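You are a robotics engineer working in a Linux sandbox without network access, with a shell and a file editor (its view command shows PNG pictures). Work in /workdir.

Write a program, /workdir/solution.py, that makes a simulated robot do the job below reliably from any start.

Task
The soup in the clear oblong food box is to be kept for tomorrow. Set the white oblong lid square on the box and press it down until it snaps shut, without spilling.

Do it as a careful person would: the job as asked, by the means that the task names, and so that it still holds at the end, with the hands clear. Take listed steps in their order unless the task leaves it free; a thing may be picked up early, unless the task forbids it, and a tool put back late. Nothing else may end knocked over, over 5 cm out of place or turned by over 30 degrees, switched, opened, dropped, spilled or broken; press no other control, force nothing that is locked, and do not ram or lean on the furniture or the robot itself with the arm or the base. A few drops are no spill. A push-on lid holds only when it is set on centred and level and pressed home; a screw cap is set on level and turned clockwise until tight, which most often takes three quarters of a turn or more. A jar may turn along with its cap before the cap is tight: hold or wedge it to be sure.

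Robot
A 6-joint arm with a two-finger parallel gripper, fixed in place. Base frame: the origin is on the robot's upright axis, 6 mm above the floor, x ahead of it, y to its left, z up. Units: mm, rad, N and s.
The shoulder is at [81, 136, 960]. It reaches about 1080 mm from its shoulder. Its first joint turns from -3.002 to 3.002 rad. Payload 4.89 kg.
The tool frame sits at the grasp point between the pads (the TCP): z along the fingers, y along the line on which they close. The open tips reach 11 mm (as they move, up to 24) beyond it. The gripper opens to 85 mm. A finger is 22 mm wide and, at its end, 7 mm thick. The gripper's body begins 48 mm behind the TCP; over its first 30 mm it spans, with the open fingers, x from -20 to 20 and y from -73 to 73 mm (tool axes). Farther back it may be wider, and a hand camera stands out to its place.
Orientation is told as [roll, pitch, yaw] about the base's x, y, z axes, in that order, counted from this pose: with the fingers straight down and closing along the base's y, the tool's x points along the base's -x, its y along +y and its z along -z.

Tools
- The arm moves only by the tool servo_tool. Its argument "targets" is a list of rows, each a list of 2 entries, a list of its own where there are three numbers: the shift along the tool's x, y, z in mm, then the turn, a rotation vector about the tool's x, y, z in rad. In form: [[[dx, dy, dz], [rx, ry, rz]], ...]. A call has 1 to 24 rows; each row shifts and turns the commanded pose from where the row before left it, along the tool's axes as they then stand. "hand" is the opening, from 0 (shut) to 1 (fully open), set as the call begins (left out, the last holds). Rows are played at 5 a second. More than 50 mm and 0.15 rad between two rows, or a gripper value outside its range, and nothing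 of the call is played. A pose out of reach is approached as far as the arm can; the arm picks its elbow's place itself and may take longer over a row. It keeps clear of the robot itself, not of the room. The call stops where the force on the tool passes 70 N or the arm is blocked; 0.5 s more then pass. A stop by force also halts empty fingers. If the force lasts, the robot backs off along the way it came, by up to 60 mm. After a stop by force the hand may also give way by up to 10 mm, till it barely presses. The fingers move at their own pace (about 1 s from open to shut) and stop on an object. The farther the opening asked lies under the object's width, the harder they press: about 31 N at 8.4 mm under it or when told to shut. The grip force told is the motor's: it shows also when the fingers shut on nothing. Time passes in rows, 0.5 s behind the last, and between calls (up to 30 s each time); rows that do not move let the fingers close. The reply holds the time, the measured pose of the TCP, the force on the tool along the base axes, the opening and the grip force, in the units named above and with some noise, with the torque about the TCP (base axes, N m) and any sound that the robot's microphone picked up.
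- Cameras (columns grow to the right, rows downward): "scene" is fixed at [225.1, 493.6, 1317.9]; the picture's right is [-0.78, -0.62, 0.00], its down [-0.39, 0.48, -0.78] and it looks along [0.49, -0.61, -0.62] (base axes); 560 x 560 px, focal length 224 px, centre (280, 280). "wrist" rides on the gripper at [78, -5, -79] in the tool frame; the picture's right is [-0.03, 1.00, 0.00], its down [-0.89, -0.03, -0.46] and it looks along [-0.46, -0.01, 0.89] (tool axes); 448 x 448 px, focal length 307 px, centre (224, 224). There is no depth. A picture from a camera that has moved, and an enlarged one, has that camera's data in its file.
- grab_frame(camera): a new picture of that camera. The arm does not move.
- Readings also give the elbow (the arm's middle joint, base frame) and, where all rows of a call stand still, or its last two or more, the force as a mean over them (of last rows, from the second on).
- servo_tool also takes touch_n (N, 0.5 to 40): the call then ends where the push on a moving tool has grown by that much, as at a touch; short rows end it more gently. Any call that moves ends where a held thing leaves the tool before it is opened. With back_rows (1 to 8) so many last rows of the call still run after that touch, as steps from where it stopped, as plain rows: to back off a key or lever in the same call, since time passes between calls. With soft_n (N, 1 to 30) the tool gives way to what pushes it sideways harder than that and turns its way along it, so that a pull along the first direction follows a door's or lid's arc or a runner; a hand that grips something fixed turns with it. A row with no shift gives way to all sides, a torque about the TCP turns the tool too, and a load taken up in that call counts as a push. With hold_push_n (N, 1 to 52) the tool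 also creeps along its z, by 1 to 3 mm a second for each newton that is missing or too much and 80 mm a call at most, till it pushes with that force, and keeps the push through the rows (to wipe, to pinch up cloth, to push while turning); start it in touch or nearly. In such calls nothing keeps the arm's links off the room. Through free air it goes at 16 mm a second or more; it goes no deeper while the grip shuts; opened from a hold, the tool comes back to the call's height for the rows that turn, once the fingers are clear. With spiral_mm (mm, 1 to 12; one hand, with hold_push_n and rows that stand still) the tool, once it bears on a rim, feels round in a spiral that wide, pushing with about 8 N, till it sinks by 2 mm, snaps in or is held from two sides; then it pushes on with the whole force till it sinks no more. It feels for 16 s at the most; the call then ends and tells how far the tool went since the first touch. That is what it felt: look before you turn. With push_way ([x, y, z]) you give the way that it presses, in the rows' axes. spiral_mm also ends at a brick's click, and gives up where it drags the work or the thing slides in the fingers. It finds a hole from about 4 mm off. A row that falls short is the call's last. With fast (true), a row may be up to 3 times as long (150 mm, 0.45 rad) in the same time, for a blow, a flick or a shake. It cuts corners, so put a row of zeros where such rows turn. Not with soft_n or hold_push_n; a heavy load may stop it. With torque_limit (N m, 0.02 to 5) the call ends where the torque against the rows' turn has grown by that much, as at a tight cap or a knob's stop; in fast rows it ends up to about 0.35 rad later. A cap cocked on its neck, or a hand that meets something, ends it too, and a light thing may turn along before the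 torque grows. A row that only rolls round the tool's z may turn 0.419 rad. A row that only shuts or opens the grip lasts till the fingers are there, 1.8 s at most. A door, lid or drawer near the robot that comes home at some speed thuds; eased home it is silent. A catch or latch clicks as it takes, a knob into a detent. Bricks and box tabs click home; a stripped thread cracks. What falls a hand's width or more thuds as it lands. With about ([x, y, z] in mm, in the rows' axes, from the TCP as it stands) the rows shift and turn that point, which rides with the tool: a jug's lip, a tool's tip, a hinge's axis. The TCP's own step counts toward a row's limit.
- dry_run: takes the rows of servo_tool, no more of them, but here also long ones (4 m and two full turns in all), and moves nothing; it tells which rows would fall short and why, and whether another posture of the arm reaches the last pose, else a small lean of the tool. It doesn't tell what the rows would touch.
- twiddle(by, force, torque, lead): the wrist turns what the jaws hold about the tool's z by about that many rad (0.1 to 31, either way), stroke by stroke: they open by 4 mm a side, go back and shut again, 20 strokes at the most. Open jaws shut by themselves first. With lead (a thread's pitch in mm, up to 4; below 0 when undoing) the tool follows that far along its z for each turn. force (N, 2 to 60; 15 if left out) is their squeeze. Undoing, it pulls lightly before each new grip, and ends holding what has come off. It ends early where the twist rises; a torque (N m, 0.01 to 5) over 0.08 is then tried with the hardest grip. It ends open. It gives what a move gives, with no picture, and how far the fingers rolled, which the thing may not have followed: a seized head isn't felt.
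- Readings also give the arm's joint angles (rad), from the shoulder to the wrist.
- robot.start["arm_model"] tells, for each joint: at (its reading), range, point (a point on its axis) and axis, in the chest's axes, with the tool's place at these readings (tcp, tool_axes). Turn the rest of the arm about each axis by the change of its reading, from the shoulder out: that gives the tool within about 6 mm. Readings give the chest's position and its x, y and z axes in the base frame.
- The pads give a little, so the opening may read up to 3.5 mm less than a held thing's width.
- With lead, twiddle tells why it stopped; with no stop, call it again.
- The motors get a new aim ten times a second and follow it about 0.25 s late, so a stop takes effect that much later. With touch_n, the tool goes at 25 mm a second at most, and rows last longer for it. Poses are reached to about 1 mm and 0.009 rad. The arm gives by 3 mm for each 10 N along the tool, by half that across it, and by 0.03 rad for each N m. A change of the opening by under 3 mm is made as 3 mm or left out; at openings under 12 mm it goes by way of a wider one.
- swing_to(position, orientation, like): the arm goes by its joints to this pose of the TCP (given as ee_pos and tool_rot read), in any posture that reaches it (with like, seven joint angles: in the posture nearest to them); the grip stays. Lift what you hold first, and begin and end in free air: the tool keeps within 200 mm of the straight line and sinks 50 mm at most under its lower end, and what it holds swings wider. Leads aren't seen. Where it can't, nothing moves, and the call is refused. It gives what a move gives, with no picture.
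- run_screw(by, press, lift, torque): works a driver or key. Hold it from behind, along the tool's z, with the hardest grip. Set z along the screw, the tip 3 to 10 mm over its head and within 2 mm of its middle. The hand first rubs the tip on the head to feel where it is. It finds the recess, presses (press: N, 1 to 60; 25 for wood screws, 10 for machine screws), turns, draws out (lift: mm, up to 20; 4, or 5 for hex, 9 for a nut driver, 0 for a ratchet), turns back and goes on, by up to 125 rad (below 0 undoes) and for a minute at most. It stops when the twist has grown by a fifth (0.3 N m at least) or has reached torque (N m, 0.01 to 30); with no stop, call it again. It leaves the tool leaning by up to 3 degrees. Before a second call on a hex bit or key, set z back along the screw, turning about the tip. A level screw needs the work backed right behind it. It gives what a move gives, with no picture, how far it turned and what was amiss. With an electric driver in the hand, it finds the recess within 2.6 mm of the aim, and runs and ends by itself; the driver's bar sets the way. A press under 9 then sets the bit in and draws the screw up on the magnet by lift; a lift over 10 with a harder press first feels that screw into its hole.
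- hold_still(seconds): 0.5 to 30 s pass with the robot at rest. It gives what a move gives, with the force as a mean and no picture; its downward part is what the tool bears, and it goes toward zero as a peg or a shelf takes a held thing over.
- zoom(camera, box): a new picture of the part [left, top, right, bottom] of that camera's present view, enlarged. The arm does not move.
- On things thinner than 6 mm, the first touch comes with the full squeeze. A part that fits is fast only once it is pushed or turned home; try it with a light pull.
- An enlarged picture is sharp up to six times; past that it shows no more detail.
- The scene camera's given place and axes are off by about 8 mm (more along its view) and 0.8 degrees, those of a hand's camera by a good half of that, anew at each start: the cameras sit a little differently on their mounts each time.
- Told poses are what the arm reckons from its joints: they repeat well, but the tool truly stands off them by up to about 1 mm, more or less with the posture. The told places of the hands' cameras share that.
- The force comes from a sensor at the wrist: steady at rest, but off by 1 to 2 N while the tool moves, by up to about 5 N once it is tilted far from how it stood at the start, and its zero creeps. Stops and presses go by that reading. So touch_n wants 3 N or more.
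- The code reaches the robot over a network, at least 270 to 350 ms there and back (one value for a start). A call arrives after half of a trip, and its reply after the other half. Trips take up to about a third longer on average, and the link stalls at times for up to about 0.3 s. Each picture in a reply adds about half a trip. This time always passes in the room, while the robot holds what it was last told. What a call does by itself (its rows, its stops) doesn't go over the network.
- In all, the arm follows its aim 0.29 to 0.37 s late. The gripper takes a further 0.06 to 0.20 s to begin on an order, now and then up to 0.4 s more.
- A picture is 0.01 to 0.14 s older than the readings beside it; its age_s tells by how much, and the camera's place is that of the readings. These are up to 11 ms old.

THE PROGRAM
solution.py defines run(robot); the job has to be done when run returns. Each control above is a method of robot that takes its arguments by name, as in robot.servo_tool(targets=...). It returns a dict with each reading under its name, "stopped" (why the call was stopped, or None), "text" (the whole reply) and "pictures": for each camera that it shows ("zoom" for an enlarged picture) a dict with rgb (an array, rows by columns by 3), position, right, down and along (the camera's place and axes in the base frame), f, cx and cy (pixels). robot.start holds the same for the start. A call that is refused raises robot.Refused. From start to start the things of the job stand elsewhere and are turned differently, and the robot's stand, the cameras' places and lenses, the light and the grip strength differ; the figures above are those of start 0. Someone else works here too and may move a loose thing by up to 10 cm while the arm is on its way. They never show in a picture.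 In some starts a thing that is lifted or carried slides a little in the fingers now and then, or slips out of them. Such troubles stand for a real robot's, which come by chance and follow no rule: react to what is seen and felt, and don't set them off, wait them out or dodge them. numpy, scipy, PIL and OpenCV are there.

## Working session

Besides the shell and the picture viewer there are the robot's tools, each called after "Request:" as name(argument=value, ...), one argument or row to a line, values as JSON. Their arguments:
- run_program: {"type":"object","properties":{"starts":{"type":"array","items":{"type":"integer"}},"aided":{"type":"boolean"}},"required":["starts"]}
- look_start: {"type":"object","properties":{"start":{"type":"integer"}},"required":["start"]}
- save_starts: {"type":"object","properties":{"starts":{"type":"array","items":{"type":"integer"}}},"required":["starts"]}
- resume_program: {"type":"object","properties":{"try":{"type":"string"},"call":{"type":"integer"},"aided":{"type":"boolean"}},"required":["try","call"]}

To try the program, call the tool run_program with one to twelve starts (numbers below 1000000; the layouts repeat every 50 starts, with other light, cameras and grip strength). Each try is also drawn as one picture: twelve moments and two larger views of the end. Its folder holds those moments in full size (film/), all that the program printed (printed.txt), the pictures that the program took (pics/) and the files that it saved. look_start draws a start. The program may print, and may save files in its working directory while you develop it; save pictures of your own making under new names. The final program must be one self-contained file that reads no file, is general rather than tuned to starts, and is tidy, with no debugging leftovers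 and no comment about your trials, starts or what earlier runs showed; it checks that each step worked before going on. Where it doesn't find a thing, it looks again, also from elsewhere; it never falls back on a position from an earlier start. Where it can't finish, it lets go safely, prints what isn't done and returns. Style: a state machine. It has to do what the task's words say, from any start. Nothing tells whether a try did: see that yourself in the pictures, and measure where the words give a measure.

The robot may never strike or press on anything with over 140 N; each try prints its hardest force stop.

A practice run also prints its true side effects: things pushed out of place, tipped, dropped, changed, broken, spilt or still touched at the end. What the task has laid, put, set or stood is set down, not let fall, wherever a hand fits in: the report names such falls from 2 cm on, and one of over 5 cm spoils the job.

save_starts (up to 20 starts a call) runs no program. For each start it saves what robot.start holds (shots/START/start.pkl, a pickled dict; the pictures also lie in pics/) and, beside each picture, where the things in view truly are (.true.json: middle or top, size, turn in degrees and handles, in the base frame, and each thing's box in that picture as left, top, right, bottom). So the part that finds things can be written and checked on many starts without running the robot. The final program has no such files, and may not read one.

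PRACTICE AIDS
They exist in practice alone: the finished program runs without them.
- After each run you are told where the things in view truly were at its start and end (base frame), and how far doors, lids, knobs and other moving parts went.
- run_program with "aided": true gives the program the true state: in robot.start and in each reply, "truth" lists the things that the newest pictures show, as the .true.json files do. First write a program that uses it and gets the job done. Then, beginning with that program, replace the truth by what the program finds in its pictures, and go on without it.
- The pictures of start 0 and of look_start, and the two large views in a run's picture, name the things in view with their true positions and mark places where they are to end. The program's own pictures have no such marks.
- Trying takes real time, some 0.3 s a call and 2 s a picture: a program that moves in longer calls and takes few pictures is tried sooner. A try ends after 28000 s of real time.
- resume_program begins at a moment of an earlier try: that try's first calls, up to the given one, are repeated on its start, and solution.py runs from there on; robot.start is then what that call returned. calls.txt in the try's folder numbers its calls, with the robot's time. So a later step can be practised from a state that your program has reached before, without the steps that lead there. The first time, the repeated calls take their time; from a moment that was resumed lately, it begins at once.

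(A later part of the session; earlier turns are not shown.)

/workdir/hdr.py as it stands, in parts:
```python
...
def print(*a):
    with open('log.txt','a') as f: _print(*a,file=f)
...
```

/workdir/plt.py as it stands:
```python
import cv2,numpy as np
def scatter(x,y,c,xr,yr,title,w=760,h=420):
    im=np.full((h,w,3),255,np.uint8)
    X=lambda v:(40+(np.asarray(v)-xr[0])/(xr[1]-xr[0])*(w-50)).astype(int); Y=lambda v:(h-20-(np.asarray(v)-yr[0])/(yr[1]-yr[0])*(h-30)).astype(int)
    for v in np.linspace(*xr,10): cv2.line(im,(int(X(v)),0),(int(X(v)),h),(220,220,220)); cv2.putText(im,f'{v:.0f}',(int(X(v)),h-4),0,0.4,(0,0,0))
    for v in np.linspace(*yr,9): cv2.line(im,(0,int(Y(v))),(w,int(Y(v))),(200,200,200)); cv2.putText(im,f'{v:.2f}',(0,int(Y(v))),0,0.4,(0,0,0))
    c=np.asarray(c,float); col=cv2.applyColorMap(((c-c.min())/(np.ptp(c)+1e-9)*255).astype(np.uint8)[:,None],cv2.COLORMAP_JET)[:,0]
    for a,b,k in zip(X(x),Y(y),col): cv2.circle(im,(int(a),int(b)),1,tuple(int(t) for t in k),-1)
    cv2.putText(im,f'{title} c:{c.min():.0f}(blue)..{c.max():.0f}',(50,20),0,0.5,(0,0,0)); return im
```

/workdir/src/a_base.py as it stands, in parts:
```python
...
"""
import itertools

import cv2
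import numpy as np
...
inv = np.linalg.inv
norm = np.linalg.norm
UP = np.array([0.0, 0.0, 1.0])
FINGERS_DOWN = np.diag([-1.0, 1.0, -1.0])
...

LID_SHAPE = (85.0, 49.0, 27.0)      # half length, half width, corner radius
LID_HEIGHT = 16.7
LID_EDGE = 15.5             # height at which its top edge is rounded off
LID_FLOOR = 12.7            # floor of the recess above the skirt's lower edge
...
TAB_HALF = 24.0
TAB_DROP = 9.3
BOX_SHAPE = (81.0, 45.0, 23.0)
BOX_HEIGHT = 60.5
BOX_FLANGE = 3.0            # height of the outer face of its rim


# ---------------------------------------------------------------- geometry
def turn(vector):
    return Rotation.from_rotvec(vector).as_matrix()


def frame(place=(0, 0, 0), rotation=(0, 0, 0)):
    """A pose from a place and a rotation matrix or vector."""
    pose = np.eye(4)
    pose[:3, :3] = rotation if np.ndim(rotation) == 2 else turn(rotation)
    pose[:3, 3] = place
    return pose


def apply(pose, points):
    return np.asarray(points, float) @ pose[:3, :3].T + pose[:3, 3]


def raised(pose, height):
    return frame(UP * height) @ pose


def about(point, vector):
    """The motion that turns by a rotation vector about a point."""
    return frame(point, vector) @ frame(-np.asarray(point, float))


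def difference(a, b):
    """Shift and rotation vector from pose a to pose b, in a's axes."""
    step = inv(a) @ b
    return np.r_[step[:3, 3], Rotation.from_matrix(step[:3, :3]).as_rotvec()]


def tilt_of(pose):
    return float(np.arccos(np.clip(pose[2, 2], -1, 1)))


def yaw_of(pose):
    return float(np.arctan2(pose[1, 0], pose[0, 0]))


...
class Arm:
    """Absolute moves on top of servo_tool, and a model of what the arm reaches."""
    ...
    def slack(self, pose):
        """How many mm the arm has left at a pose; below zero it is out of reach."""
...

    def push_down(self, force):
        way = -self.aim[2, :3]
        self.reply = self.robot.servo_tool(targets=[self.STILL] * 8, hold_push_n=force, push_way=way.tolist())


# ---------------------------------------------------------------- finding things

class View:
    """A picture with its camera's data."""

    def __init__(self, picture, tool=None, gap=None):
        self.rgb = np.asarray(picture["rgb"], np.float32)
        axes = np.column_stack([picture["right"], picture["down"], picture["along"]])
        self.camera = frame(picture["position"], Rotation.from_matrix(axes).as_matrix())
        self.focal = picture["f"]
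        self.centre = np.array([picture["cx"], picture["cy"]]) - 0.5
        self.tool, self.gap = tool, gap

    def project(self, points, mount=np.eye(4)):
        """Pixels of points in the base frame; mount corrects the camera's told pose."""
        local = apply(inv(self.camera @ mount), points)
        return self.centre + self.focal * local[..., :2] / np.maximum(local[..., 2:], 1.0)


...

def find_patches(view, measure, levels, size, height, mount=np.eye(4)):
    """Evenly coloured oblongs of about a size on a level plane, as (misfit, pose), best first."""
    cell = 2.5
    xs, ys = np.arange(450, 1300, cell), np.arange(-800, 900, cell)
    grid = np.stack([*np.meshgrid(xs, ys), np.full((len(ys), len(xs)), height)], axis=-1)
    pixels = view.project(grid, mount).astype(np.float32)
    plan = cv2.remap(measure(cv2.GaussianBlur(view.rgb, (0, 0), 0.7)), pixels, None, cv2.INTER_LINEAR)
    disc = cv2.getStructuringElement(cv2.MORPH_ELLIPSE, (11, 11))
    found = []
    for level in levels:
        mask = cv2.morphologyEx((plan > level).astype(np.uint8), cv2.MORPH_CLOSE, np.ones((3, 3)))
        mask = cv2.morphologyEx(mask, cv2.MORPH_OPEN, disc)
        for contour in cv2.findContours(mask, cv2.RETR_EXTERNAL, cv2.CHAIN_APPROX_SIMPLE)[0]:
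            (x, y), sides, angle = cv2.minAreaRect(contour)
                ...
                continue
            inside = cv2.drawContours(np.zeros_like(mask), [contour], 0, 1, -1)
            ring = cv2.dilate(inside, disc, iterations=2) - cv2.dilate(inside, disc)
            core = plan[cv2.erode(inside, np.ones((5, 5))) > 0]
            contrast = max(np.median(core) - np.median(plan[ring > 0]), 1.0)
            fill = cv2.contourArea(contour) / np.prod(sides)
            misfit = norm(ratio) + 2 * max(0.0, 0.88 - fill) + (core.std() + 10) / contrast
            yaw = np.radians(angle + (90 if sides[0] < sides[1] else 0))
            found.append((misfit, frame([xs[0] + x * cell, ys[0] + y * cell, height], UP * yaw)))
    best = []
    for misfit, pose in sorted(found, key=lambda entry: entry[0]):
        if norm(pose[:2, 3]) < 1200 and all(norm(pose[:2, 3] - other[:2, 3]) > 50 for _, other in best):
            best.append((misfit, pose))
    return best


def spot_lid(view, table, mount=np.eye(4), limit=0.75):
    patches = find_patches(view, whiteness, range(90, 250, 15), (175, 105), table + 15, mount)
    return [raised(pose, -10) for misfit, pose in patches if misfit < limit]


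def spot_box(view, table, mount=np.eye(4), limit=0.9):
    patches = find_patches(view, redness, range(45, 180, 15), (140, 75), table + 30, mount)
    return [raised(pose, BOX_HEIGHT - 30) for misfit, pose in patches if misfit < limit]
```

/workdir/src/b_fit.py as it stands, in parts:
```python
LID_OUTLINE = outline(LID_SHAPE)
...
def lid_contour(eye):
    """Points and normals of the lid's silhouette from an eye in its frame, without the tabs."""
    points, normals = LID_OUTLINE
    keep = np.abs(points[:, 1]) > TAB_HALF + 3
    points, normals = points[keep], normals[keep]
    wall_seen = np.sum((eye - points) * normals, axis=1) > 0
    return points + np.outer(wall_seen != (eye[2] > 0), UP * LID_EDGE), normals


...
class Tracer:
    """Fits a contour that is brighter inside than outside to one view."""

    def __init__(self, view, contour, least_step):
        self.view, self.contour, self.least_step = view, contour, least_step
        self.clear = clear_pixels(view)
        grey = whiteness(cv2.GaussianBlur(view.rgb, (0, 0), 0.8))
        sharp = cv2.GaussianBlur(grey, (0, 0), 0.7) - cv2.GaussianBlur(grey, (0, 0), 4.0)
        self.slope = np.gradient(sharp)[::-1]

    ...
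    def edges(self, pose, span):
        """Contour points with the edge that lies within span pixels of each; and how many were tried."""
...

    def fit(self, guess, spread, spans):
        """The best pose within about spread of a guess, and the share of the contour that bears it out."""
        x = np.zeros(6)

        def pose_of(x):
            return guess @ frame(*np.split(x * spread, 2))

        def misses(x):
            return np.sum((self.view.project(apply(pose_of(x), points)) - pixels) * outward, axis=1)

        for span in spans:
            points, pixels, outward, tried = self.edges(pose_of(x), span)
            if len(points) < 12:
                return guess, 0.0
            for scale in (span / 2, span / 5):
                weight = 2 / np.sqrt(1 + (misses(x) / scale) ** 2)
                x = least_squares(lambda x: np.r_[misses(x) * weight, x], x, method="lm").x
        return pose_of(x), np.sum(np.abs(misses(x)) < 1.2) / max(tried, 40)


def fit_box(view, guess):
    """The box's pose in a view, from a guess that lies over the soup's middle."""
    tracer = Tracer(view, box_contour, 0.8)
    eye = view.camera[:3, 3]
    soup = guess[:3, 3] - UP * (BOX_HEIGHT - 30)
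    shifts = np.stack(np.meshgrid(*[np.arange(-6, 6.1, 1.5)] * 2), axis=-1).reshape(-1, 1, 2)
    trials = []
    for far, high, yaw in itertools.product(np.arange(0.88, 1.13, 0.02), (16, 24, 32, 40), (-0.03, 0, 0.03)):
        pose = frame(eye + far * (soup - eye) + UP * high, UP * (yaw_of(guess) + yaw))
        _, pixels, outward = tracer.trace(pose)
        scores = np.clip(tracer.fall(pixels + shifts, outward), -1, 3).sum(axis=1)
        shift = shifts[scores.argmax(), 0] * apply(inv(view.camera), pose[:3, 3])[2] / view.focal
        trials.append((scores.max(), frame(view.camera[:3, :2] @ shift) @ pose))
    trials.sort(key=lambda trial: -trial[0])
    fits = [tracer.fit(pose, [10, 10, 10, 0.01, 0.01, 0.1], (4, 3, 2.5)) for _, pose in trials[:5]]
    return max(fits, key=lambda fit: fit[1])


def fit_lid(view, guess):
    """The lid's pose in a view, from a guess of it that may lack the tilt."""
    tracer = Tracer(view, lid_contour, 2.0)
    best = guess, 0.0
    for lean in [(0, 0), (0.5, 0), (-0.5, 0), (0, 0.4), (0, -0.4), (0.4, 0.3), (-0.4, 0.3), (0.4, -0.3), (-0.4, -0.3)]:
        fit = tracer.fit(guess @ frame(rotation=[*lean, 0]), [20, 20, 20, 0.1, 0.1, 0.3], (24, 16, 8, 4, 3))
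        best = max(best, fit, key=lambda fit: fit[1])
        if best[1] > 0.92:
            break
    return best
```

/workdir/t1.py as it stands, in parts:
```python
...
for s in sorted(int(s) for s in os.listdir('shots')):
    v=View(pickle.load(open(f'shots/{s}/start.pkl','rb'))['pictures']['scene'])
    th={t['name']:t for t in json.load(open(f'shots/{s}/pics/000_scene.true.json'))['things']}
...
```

View /tmp/r.png

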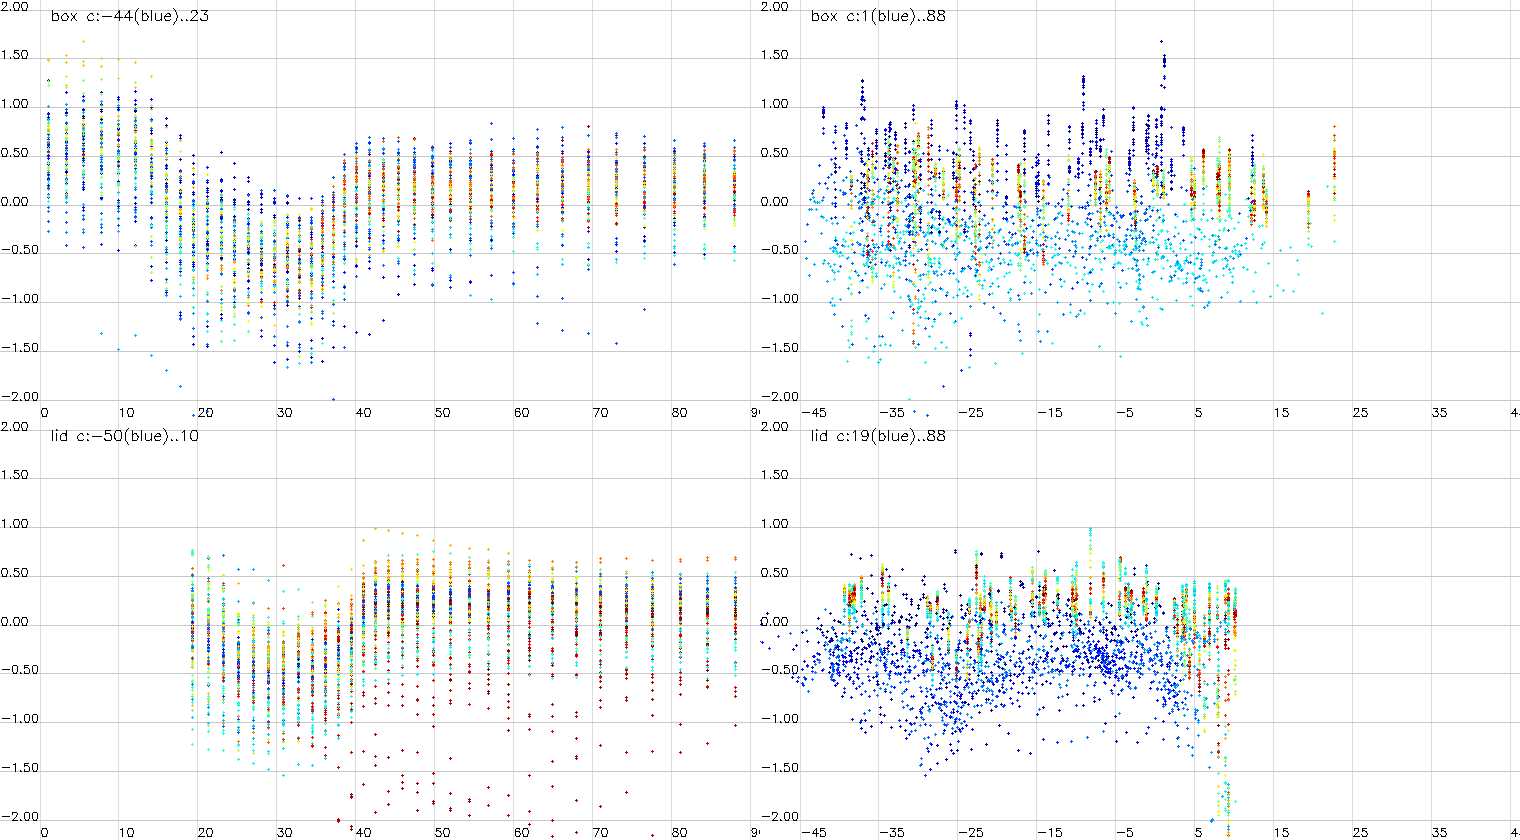

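```bash
cd /workdir && sed -i 's/LID_SHAPE = (85.0, 49.0, 27.0)/LID_SHAPE = (85.0, 49.0, 29.3)/; s/BOX_SHAPE = (81.0, 45.0, 23.0)/BOX_SHAPE = (81.0, 45.0, 25.3)/' src/a_base.py && cat > t3.py <<'EOF'
exec(open('src/a_base.py').read()); exec(open('src/b_fit.py').read())
import pickle,glob,time
R={'box':[],'lid':[]}
for f in sorted(glob.glob('runs/014*/views.pkl')):
    o=pickle.load(open(f,'rb')); print(f[9:-10],end=' ')
    for v in o[2:]:
        view=View(v['pic'],v['tool'],v['gap']); t0=time.time()
        g=(spot_box if v['tag']=='box' else spot_lid)(view,760)
        if not g: print('none',end=' '); continue
        pose,q=(fit_box if v['tag']=='box' else fit_lid)(view,g[0])
        print(f"{q:.2f} {np.degrees(tilt_of(pose)):.1f} {time.time()-t0:.1f}s",end='|')
        R[v['tag']].append((f,v,pose,q))
    print()
pickle.dump(R,open('fits.pkl','wb'))
EOF
python3 t3.py; python3 t4.py 1e-5 1e-5 | cut -c1-150; echo; python3 t4.py 1 1 | cut -c1-150
```

```text
start13 1.00 0.5 0.2s|0.96 0.4 0.2s|1.00 0.2 0.2s|1.00 3.2 0.1s|1.00 3.1 0.1s|1.00 3.5 0.1s|1.00 3.3 0.1s|1.00 3.5 0.1s|
start17 1.00 0.3 0.2s|0.97 1.3 0.2s|0.97 1.1 0.2s|1.00 5.5 0.1s|1.00 4.3 0.1s|1.00 2.6 0.1s|0.98 3.6 0.1s|0.97 3.4 0.1s|
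start2 0.98 0.6 0.2s|1.00 0.7 0.2s|0.97 1.0 0.2s|0.98 7.1 0.1s|1.00 3.7 0.1s|1.00 2.8 0.1s|0.85 4.4 0.2s|0.83 3.7 0.2s|
start20 1.00 0.6 0.2s|1.00 0.1 0.2s|1.00 0.9 0.2s|1.00 2.6 0.1s|1.00 4.6 0.1s|1.00 3.3 0.1s|0.97 3.2 0.1s|0.96 3.0 0.1s|
start27 1.00 0.6 0.2s|0.88 1.7 0.2s|1.00 0.0 0.2s|1.00 3.2 0.1s|1.00 3.6 0.1s|1.00 3.3 0.1s|1.00 3.3 0.1s|1.00 3.4 0.1s|
start50 1.00 0.5 0.2s|0.96 0.4 0.2s|0.97 0.3 0.2s|1.00 6.6 0.1s|1.00 3.6 0.1s|1.00 3.1 0.1s|0.91 4.5 0.3s|0.89 4.2 0.2s|
start53 0.98 0.0 0.2s|0.99 1.1 0.2s|0.94 0.6 0.2s|0.93 7.4 0.1s|1.00 4.1 0.1s|1.00 3.8 0.1s|0.95 4.2 0.1s|0.92 4.4 0.2s|
start6 0.99 0.4 0.2s|0.99 1.3 0.2s|1.00 0.9 0.2s|1.00 6.1 0.1s|1.00 3.0 0.1s|1.00 3.5 0.1s|0.89 4.0 0.2s|0.89 3.6 0.2s|
start13 M [ 4.8 -4.8  0.4] [-0.4  -0.55  0.23] rms [0.22, 0.38, 0.32, 0.13, 0.23, 0.2, 0.26, 0.27]
   box [ 0.2 -0.2 -4. ] -0.71 lid [ 0.   0.5 -4.4] -0.26 [-0.0615 -0.0058] [-0. -0.]
start17 M [-1.  -0.5 -6.8] [ 0.68 -0.1   1.04] rms [0.27, 0.57, 0.51, 0.41, 0.17, 0.17, 0.36, 0.37]
   box [ 0.5 -0.4  3.2] -0.36 lid [ 0.3 -0.5  4.9] -0.07 [-0.0561  0.0025] [-0.  0.]
start2 M [  1.6   7.4 -11.4] [ 0.19 -0.21  0.02] rms [0.4, 0.43, 0.5, 0.66, 0.27, 0.25, 0.96, 0.81]
   box [-1.5  0.5  4.7] -0.08 lid [0.2 0.3 6. ] -0.33 [-0.0583  0.0082] [-0.  0.]
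start20 M [-1.8 -7.4 -1. ] [-0.4  -0.12 -0.01] rms [0.23, 0.41, 0.31, 0.15, 0.39, 0.19, 0.38, 0.44]
   box [-0.2  0.7 -4.7] 0.24 lid [ 0.3  0.6 -3. ] -0.24 [-0.0541  0.009 ] [-0. -0.]
start27 M [0.9 4.3 2.5] [ 0.07 -0.75  1.39] rms [0.26, 0.85, 0.27, 0.18, 0.24, 0.15, 0.17, 0.16]
   box [ 0.3 -0.4 12. ] -1.21 lid [-0.1  0.4 13. ] -0.72 [-0.0611  0.0006] [-0. -0.]
start50 M [ -2.3  -3.2 -24.2] [ 0.02  0.27 -0.1 ] rms [0.31, 0.49, 0.34, 0.35, 0.25, 0.24, 0.63, 0.66]
   box [-2.5 -0.5 15.4] 0.76 lid [ 0.2 -0.  16.6] 0.18 [-0.0587 -0.0044] [-0.  0.]
start53 M [ 0.  -0.   3.7] [0.35 0.17 0.28] rms [0.33, 0.51, 0.5, 0.78, 0.22, 0.28, 0.31, 0.35]
   box [-1.4  0.1  6.7] -0.08 lid [-0.5  0.   6.9] -0.08 [-0.0652 -0.0032] [-0.  0.]
start6 M [ 2.7  0.3 -0.3] [-0.36 -0.89  0.87] rms [0.27, 0.42, 0.4, 0.32, 0.2, 0.17, 0.36, 0.4]
   box [-0.6  0.1 -4.3] -1.29 lid [-0.2  0.3 -2.1] -0.98 [-0.0619  0.0015] [-0.  0.]

start13 M [ 4.7 -5.1  1.2] [-0.43 -0.54  0.23] rms [0.22, 0.38, 0.32, 0.13, 0.23, 0.2, 0.25, 0.27]
   box [ 0.2 -0.2 -4.1] -0.7 lid [ 0.   0.5 -4.6] -0.25 [-0.0617 -0.0048] [-0.0023 -0.0042]
start17 M [-1.2 -1.6 -3.3] [ 0.58 -0.07  1.09] rms [0.27, 0.57, 0.51, 0.42, 0.21, 0.17, 0.31, 0.31]
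   box [ 0.5 -0.4  2. ] -0.42 lid [ 0.3 -0.5  3.4] -0.1 [-0.0555  0.0022] [-0.0113  0.0015]
start2 M [ 2.   2.8 -1.7] [ 0.17 -0.19  0.04] rms [0.41, 0.42, 0.52, 0.63, 0.26, 0.27, 0.91, 0.76]
   box [ 0.7  1.2 -4.4] -0.1 lid [ 0.2  0.4 -3.8] -0.36 [-0.0581  0.0042] [-0.008   0.0106]
start20 M [-2.1 -8.8  2.3] [-0.56 -0.03 -0.1 ] rms [0.23, 0.43, 0.31, 0.16, 0.4, 0.21, 0.38, 0.44]
   box [-0.2  0.8 -5.9] 0.35 lid [ 0.3  0.5 -4.4] -0.12 [-0.0513  0.0119] [-0.0084 -0.0102]
start27 M [1.  3.1 6.2] [-0.02 -0.74  1.27] rms [0.26, 0.85, 0.28, 0.17, 0.25, 0.17, 0.16, 0.17]
   box [ 0.3 -0.4  9.7] -1.07 lid [-0.   0.4 10.5] -0.6 [-0.0623  0.0027] [-0.006  -0.0061]
start50 M [ -2.6  -5.7 -15.5] [ 0.04  0.35 -0.23] rms [0.32, 0.5, 0.33, 0.36, 0.23, 0.28, 0.62, 0.63]
   box [-1.5 -0.1  8.7] 0.91 lid [ 0.3 -0.1  9.5] 0.35 [-0.0582 -0.0017] [-0.0103  0.0025]
start53 M [ 0.6 -0.7  7.7] [0.31 0.05 0.25] rms [0.34, 0.53, 0.49, 0.81, 0.22, 0.29, 0.31, 0.35]
   box [-1.2  0.2  5.6] -0.06 lid [-0.4  0.1  5.5] -0.09 [-0.0663 -0.001 ] [-0.0127 -0.0085]
start6 M [ 1.4 -0.8  2.8] [-0.41 -0.5   0.34] rms [0.28, 0.44, 0.41, 0.32, 0.15, 0.18, 0.33, 0.36]
   box [-0.5  0.1 -5.5] -0.65 lid [-0.2  0.3 -3.5] -0.33 [-0.0612  0.0004] [-0.011   0.0035]
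```

View /tmp/r.png

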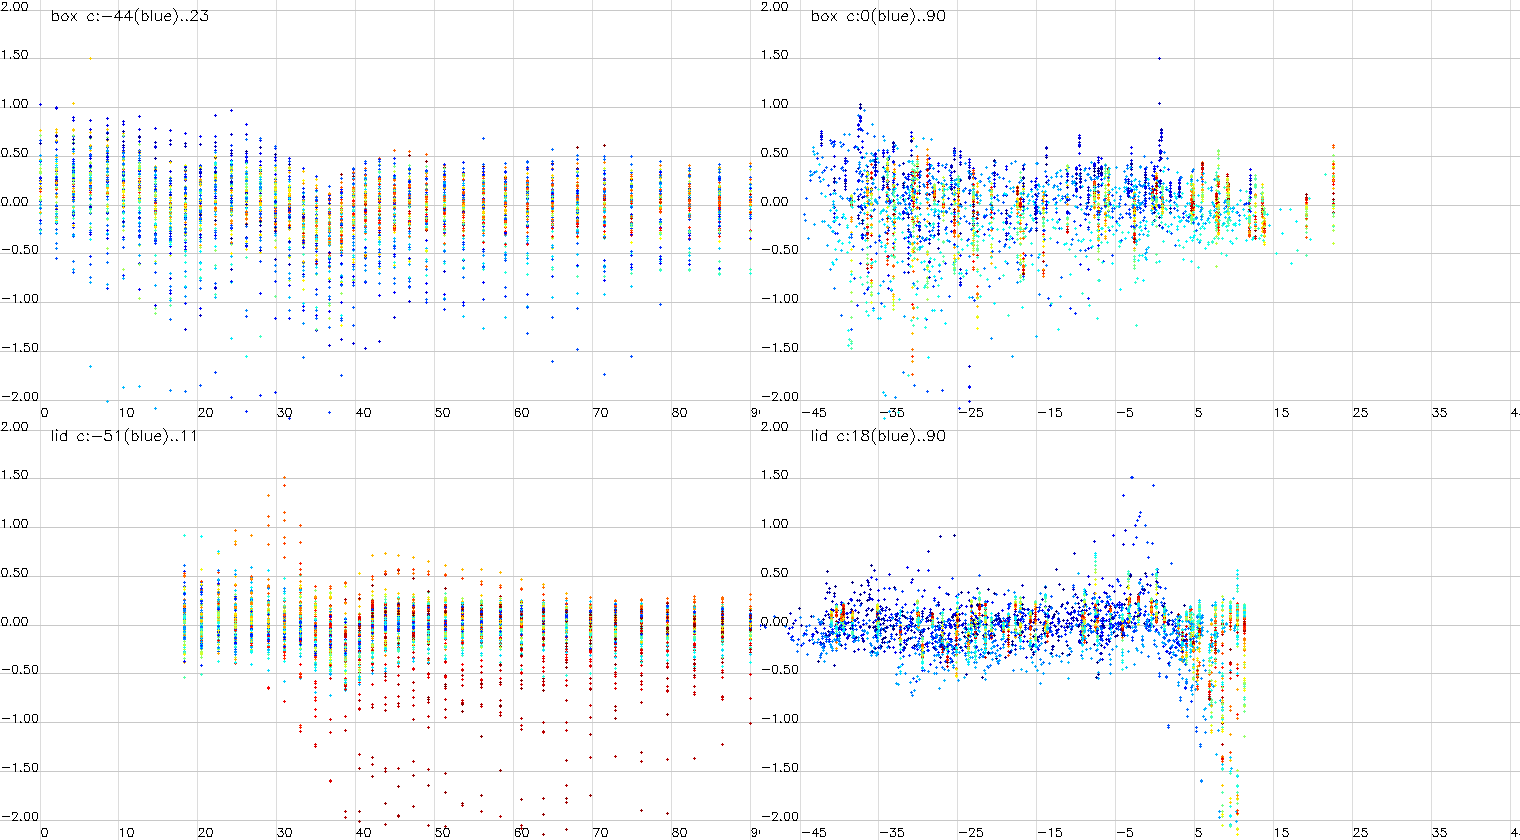

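```bash
cd /workdir && ls shots/3 shots/3/pics && python3 - <<'EOF'
import json,glob,numpy as np
for s in list(range(30))+list(range(50,56)):
    f=glob.glob(f'shots/{s}/**/*scene*.true.json',recursive=True)[0]
    T=json.load(open(f)); T=T if isinstance(T,list) else T.get('things',T)
    if s==0: print(T)
    D={t['name']:t for t in T}
    b=np.array(D['food box']['centre'][:2]); 
    if 'lid' not in D: print(s,'nolid'); continue
    l=np.array(D['lid']['centre'][:2])
    rel=lambda t:int((t['yaw']-np.degrees(np.arctan2(t['centre'][1],t['centre'][0]-60))+90)%180-90)
    print(s,b,int(np.hypot(b[0]-60,b[1])),rel(D['food box']),l,int(np.hypot(l[0]-60,l[1])),rel(D['lid']),len(T))
EOF
```

```text
shots/3:
pics
start.pkl

shots/3/pics:
000_scene.json
000_scene.png
000_scene.true.json
000_wrist.json
000_wrist.png
000_wrist.true.json
[{'name': 'food box', 'centre': [908.0, 376.0, 784.0], 'size': [162.0, 90.0, 61.0], 'yaw': -163.0, 'tilt': 0, 'foot_top_z': [754.0, 814.0], 'box': [112, 290, 167, 327]}]
0 nolid
1 nolid
2 nolid
3 nolid
4 nolid
5 nolid
6 nolid
7 nolid
8 nolid
9 nolid
10 [912. 125.] 861 31 [ 838. -162.] 794 -25 2
11 nolid
12 nolid
13 nolid
14 nolid
15 nolid
16 [806. 212.] 775 -68 [ 838. -115.] 786 41 2
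17 nolid
18 nolid
19 [908. 232.] 879 -84 [ 833. -145.] 786 78 2
20 nolid
21 [913. 217.] 880 8 [ 911. -197.] 873 -39 2
22 nolid
23 nolid
24 nolid
25 nolid
26 nolid
27 [869.  89.] 813 24 [858. -86.] 802 -47 2
28 [896. 125.] 845 -72 [ 797. -209.] 766 -71 2
29 nolid
50 [908. 376.] 927 -6 [ 906. -103.] 852 -80 2
51 nolid
52 nolid
53 [970. 306.] 960 74 [ 963. -130.] 912 -66 2
54 nolid
55 nolid
```

```bash
cd /workdir && cat > t5.py <<'EOF'
exec(open('src/a_base.py').read())
import pickle,json,glob
ims=[]
for s in range(30):
    st=pickle.load(open(f'shots/{s}/start.pkl','rb')); v=View(st['pictures']['scene'])
    T=json.load(open(glob.glob(f'shots/{s}/**/*scene*.true.json',recursive=True)[0])); T=T if isinstance(T,list) else T.get('things',T); D={t['name']:t for t in T}
    c=3.6; xs=np.arange(1450,600,-c); ys=np.arange(600,-500,-c)
    Y,X=np.meshgrid(ys,xs); g=np.stack([X,Y,np.full_like(X,D['food box']['foot_top_z'][0]+30)],-1)
    im=cv2.remap(v.rgb,v.project(g).astype(np.float32),None,cv2.INTER_CUBIC).clip(0,255).astype(np.uint8)
    P=lambda n:(int((600-D[n]['centre'][1])/c),int((1450-D[n]['centre'][0])/c))
    if 'lid' in D: cv2.line(im,P('lid'),P('food box'),(0,255,0),1)
    cv2.putText(im,str(s),(3,14),0,0.5,(0,255,0)); ims.append(im)
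cv2.imwrite('/tmp/m.png',np.vstack([np.hstack(ims[i:i+6]) for i in range(0,30,6)])[...,::-1])
EOF
python3 t5.py
```

```text
(no output)
```

View /tmp/m.png

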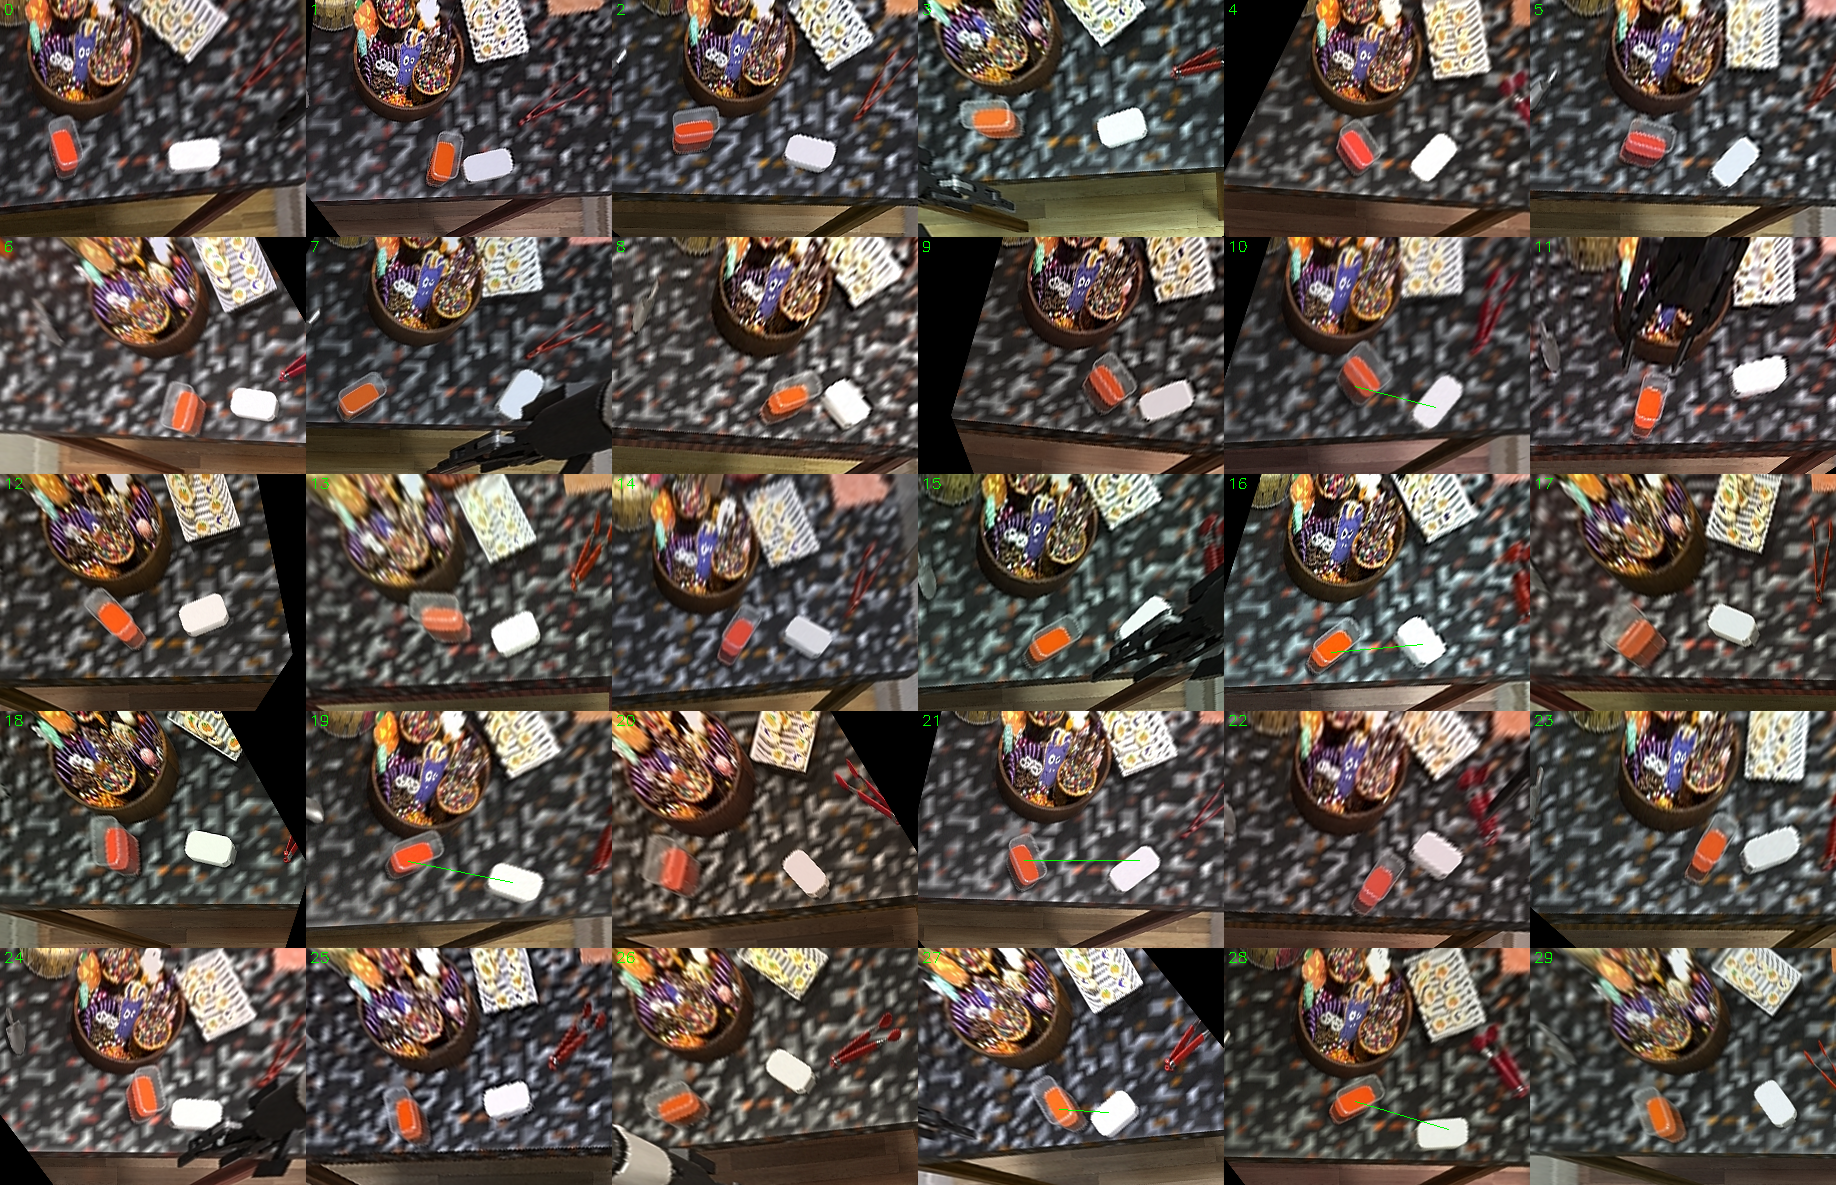

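```bash
cd /workdir && cp -r src src_old && python3 - <<'EOF'
s=open('src/a_base.py').read()
s=s.replace('''    def __init__(self, picture, tool=None, gap=None):
        self.rgb = np.asarray(picture["rgb"], np.float32)
        axes = np.column_stack([picture["right"], picture["down"], picture["along"]])
        self.camera = frame(picture["position"], Rotation.from_matrix(axes).as_matrix())
''','''    def __init__(self, picture, tool=None, gap=None, mount=np.eye(4)):
        self.rgb = np.asarray(picture["rgb"], np.float32)
        axes = np.column_stack([picture["right"], picture["down"], picture["along"]])
        self.told = frame(picture["position"], Rotation.from_matrix(axes).as_matrix())
        self.camera = self.told @ mount
''')
s=s.replace('''    """A picture with its camera's data."""''','''    """A picture with its camera's data; mount corrects the camera's told pose."""''')
s=s.replace('''    def project(self, points, mount=np.eye(4)):
        """Pixels of points in the base frame; mount corrects the camera's told pose."""
        local = apply(inv(self.camera @ mount), points)''','''    def project(self, points):
        """Pixels of points in the base frame."""
        local = (points - self.camera[:3, 3]) @ self.camera[:3, :3]''')
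s=s.replace("height, mount=np.eye(4)):","height):").replace("view.project(grid, mount)","view.project(grid)")
i=s.index("    best = []\n    for misfit, pose in sorted")
s=s[:i]+'''    best = []
    for misfit, pose in sorted(found, key=lambda entry: entry[0]):
        if misfit < 1 and all(norm(pose[:2, 3] - other[:2, 3]) > 50 for other in best):
            best.append(pose)
    return best


def spot_lid(view, table):
    patches = find_patches(view, whiteness, range(90, 250, 15), (175, 105), table + 15)
    return [raised(pose, -10) for pose in patches]


def spot_box(view, table):
    patches = find_patches(view, redness, range(45, 180, 15), (140, 75), table + SOUP_DEPTH)
    return [raised(pose, BOX_HEIGHT - SOUP_DEPTH) for pose in patches]


'''
s=s.replace('''            found.append((misfit, frame([xs[0] + x * cell, ys[0] + y * cell, height], UP * yaw)))''','''            place = [xs[0] + x * cell, ys[0] + y * cell, height]
            found.append((misfit + max(0.0, norm(place[:2]) - 1100) / 200, frame(place, UP * yaw)))''')
s=s.replace("BOX_FLANGE = 3.0            # height of the outer face of its rim\n","BOX_FLANGE = 3.0            # height of the outer face of its rim\nSOUP_DEPTH = 30.0\n")
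s=s.replace("import itertools\n","import itertools\nfrom collections import Counter, namedtuple\n")
i=s.index("    def push_down"); j=s.index("# ---------------------------------------------------------------- finding things")
s=s[:i]+'''    def bear_down(self, depth):
        """Lower the aim against something firm; returns the upward force on the tool."""
        row = [(-depth / 2 * self.aim[2, :3]).tolist(), [0.0, 0.0, 0.0]]
        self.reply = self.robot.servo_tool(targets=[row] * 2 + [self.STILL] * 3)
        self.aim = self.pose if self.reply["stopped"] else raised(self.aim, -depth)
        return self.reply["contact_force"][2]


'''+s[j:]
open('src/a_base.py','w').write(s)

s=open('src/b_fit.py').read()
s=s.replace('''    """Points and normals of the lid's silhouette from an eye in its frame, without the tabs."""
    points, normals = LID_OUTLINE
    keep = np.abs(points[:, 1]) > TAB_HALF + 3
    points, normals = points[keep], normals[keep]
    wall_seen = np.sum((eye - points) * normals, axis=1) > 0
    return points + np.outer(wall_seen != (eye[2] > 0), UP * LID_EDGE), normals
''','''    """Points and normals of the lid's top edge, where neither a tab nor its shaded wall shows beyond it."""
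    points, normals = LID_OUTLINE
    wall_seen = np.sum((eye - points) * normals, axis=1) > 0.03 * eye[2]
    keep = ~wall_seen & (np.abs(points[:, 1]) > TAB_HALF + 3)
    return points[keep] + UP * LID_EDGE, normals[keep]
''')
s=s.replace("def fit(self, guess, spread, spans):","def fit(self, guess, spread, spans, pivot=(0, 0, 0)):")
s=s.replace('''            return guess @ frame(*np.split(x * spread, 2))''','''            shift, rotation = np.split(x * spread, 2)
            return guess @ frame(shift) @ about(pivot, rotation)''')
s=s.replace('''def fit_box(view, guess):
    """The box's pose in a view, from a guess that lies over the soup's middle."""
    tracer = Tracer(view, box_contour, 0.8)
''','''def fit_box(tracer, guess):
    """The box's pose in a view, from a guess that lies over the soup's middle."""
    view = tracer.view
''')
s=s.replace('''def fit_lid(view, guess):
    """The lid's pose in a view, from a guess of it that may lack the tilt."""
    tracer = Tracer(view, lid_contour, 2.0)
''','''def fit_lid(tracer, guess):
    """The lid's pose in a view, from a guess of it that may lack the tilt."""
''')
open('src/b_fit.py','w').write(s)
EOF
cat > src/c_survey.py <<'EOF'
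Kind = namedtuple("Kind", "name spot fit contour least_step freedom")
BOX = Kind("box", spot_box, fit_box, box_contour, 0.8, np.array([50, 50, 50, 0, 0, 0.5]))
LID = Kind("lid", spot_lid, fit_lid, lid_contour, 2.0, np.array([50, 50, 50, 0.5, 0.5, 0.5]))


def recognise(kind, view, table):
    """The pose of a thing anywhere in a view, or None."""
    tracer = Tracer(view, kind)
    for guess in kind.spot(view, table)[:3]:
        pose, share = kind.fit(tracer, guess)
        if share > 0.7:
            return pose
    return None


def follow(kind, view, expected):
    """The pose of a thing that lies about where it is expected, or None."""
    spread = np.array([5, 5, 5, 0.02, 0.02, 0.05])
    pose, share = Tracer(view, kind).fit(expected, spread, (12, 6, 3) if kind is LID else (4, 3, 2.5))
    return pose if share > 0.7 else None


class Thing:
    """A thing at one resting place, with the edges seen and the heights felt there."""

    def __init__(self, kind, pose):
        self.kind = kind
        self.pose = pose if kind is LID else frame(pose[:3, 3], UP * yaw_of(pose))
        self.sightings = []
        self.floor_points = []

    def add(self, view, pose):
        if pose[:3, 0] @ self.pose[:3, 0] < 0:
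            pose = pose @ HALF_TURN
        self.sightings.append((view, *Tracer(view, self.kind).edges(pose, 2.5)[:3]))

    def misses(self):
        """For each view, how far its edges lie from the contour, in pixels."""
        return [np.sum((view.project(apply(self.pose, points)) - pixels) * outward, axis=1)
                for view, points, pixels, outward in self.sightings]

    def stood_still(self):
        return all(np.mean(np.abs(miss) < 1.5) > 0.7 for miss in self.misses())


class Survey:
    """Adjusts the things' poses and the hand camera's mount together."""

    MOUNT_SPREAD = np.array([4, 4, 7, 0.008, 0.008, 0.008])
    EDGE_SPREAD = 2.5
    TOUCH_SPREAD = 0.2

    def __init__(self):
        self.things = []
        self.mount = np.eye(4)

    def adjust(self):
        guesses = [thing.pose for thing in self.things]

        def errors(x):
            self.mount = frame(*np.split(x[:6] * self.MOUNT_SPREAD, 2))
            parts = [x[:6]]
            for thing, guess, change in zip(self.things, guesses, x[6:].reshape(-1, 6)):
                thing.pose = guess @ frame(*np.split(change * thing.kind.freedom, 2))
                for view, *_ in thing.sightings:
                    view.camera = view.told @ self.mount
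                miss = np.concatenate(thing.misses())
                felt = [apply(inv(thing.pose), point)[2] - LID_FLOOR for point in thing.floor_points]
                parts += [change, miss / (1 + 2 * miss ** 2) ** 0.25 / self.EDGE_SPREAD, np.divide(felt, self.TOUCH_SPREAD)]
            return np.concatenate(parts)

        first = np.r_[difference(np.eye(4), self.mount) / self.MOUNT_SPREAD, np.zeros(6 * len(guesses))]
        errors(least_squares(errors, first, method="lm", ftol=1e-5).x)

    def take_in(self, thing):
        """Add a thing, unless its views disagree because it was moved meanwhile."""
        self.things = self.things[:3] + self.things[3:][-2:] + [thing]
        self.adjust()
        if thing.stood_still():
            return True
        self.things.pop()
        self.adjust()
        return False


EOF
python3 - <<'EOF'
s=open('/workdir/src/b_fit.py').read()
s=s.replace('''    def __init__(self, view, contour, least_step):
        self.view, self.contour, self.least_step = view, contour, least_step''','''    def __init__(self, view, kind):
        self.view, self.contour, self.least_step = view, kind.contour, kind.least_step''')
open('/workdir/src/b_fit.py','w').write(s)
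s=open('/workdir/src/a_base.py').read()
s=s.replace('''def apply(pose, points):''','''HALF_TURN = frame(rotation=UP * np.pi)


def apply(pose, points):''')
open('/workdir/src/a_base.py','w').write(s)
EOF
python3 - <<'EOF'
import os; os.chdir('/workdir')
exec(open('src/a_base.py').read())
import pickle,types
st=pickle.load(open('shots/0/start.pkl','rb')); a=Arm(types.SimpleNamespace(start=st))
print(a.shoulder,a.offset,a.length,a.wrist,a.hand,a.roll_limit)
for z in (800,850,880,1000):
  print(z,[next(r for r in range(1200,700,-1) if a.slack(frame([60+r,0,z],turn([0,-l,0])@FINGERS_DOWN))>0) for l in (-0.1,0,0.05,0.1,0.15,0.2,0.3,0.5)])
EOF
```

```text
[ 6.010e+01 -1.000e-01  9.601e+02] 134.04468 816.9796966539327 99.97899999999996 241.98357999999996 3.05433
800 [897, 922, 935, 947, 959, 970, 992, 1030]
850 [890, 916, 929, 941, 953, 965, 988, 1029]
880 [884, 910, 923, 936, 949, 961, 984, 1026]
1000 [849, 877, 891, 904, 918, 931, 957, 1005]
```

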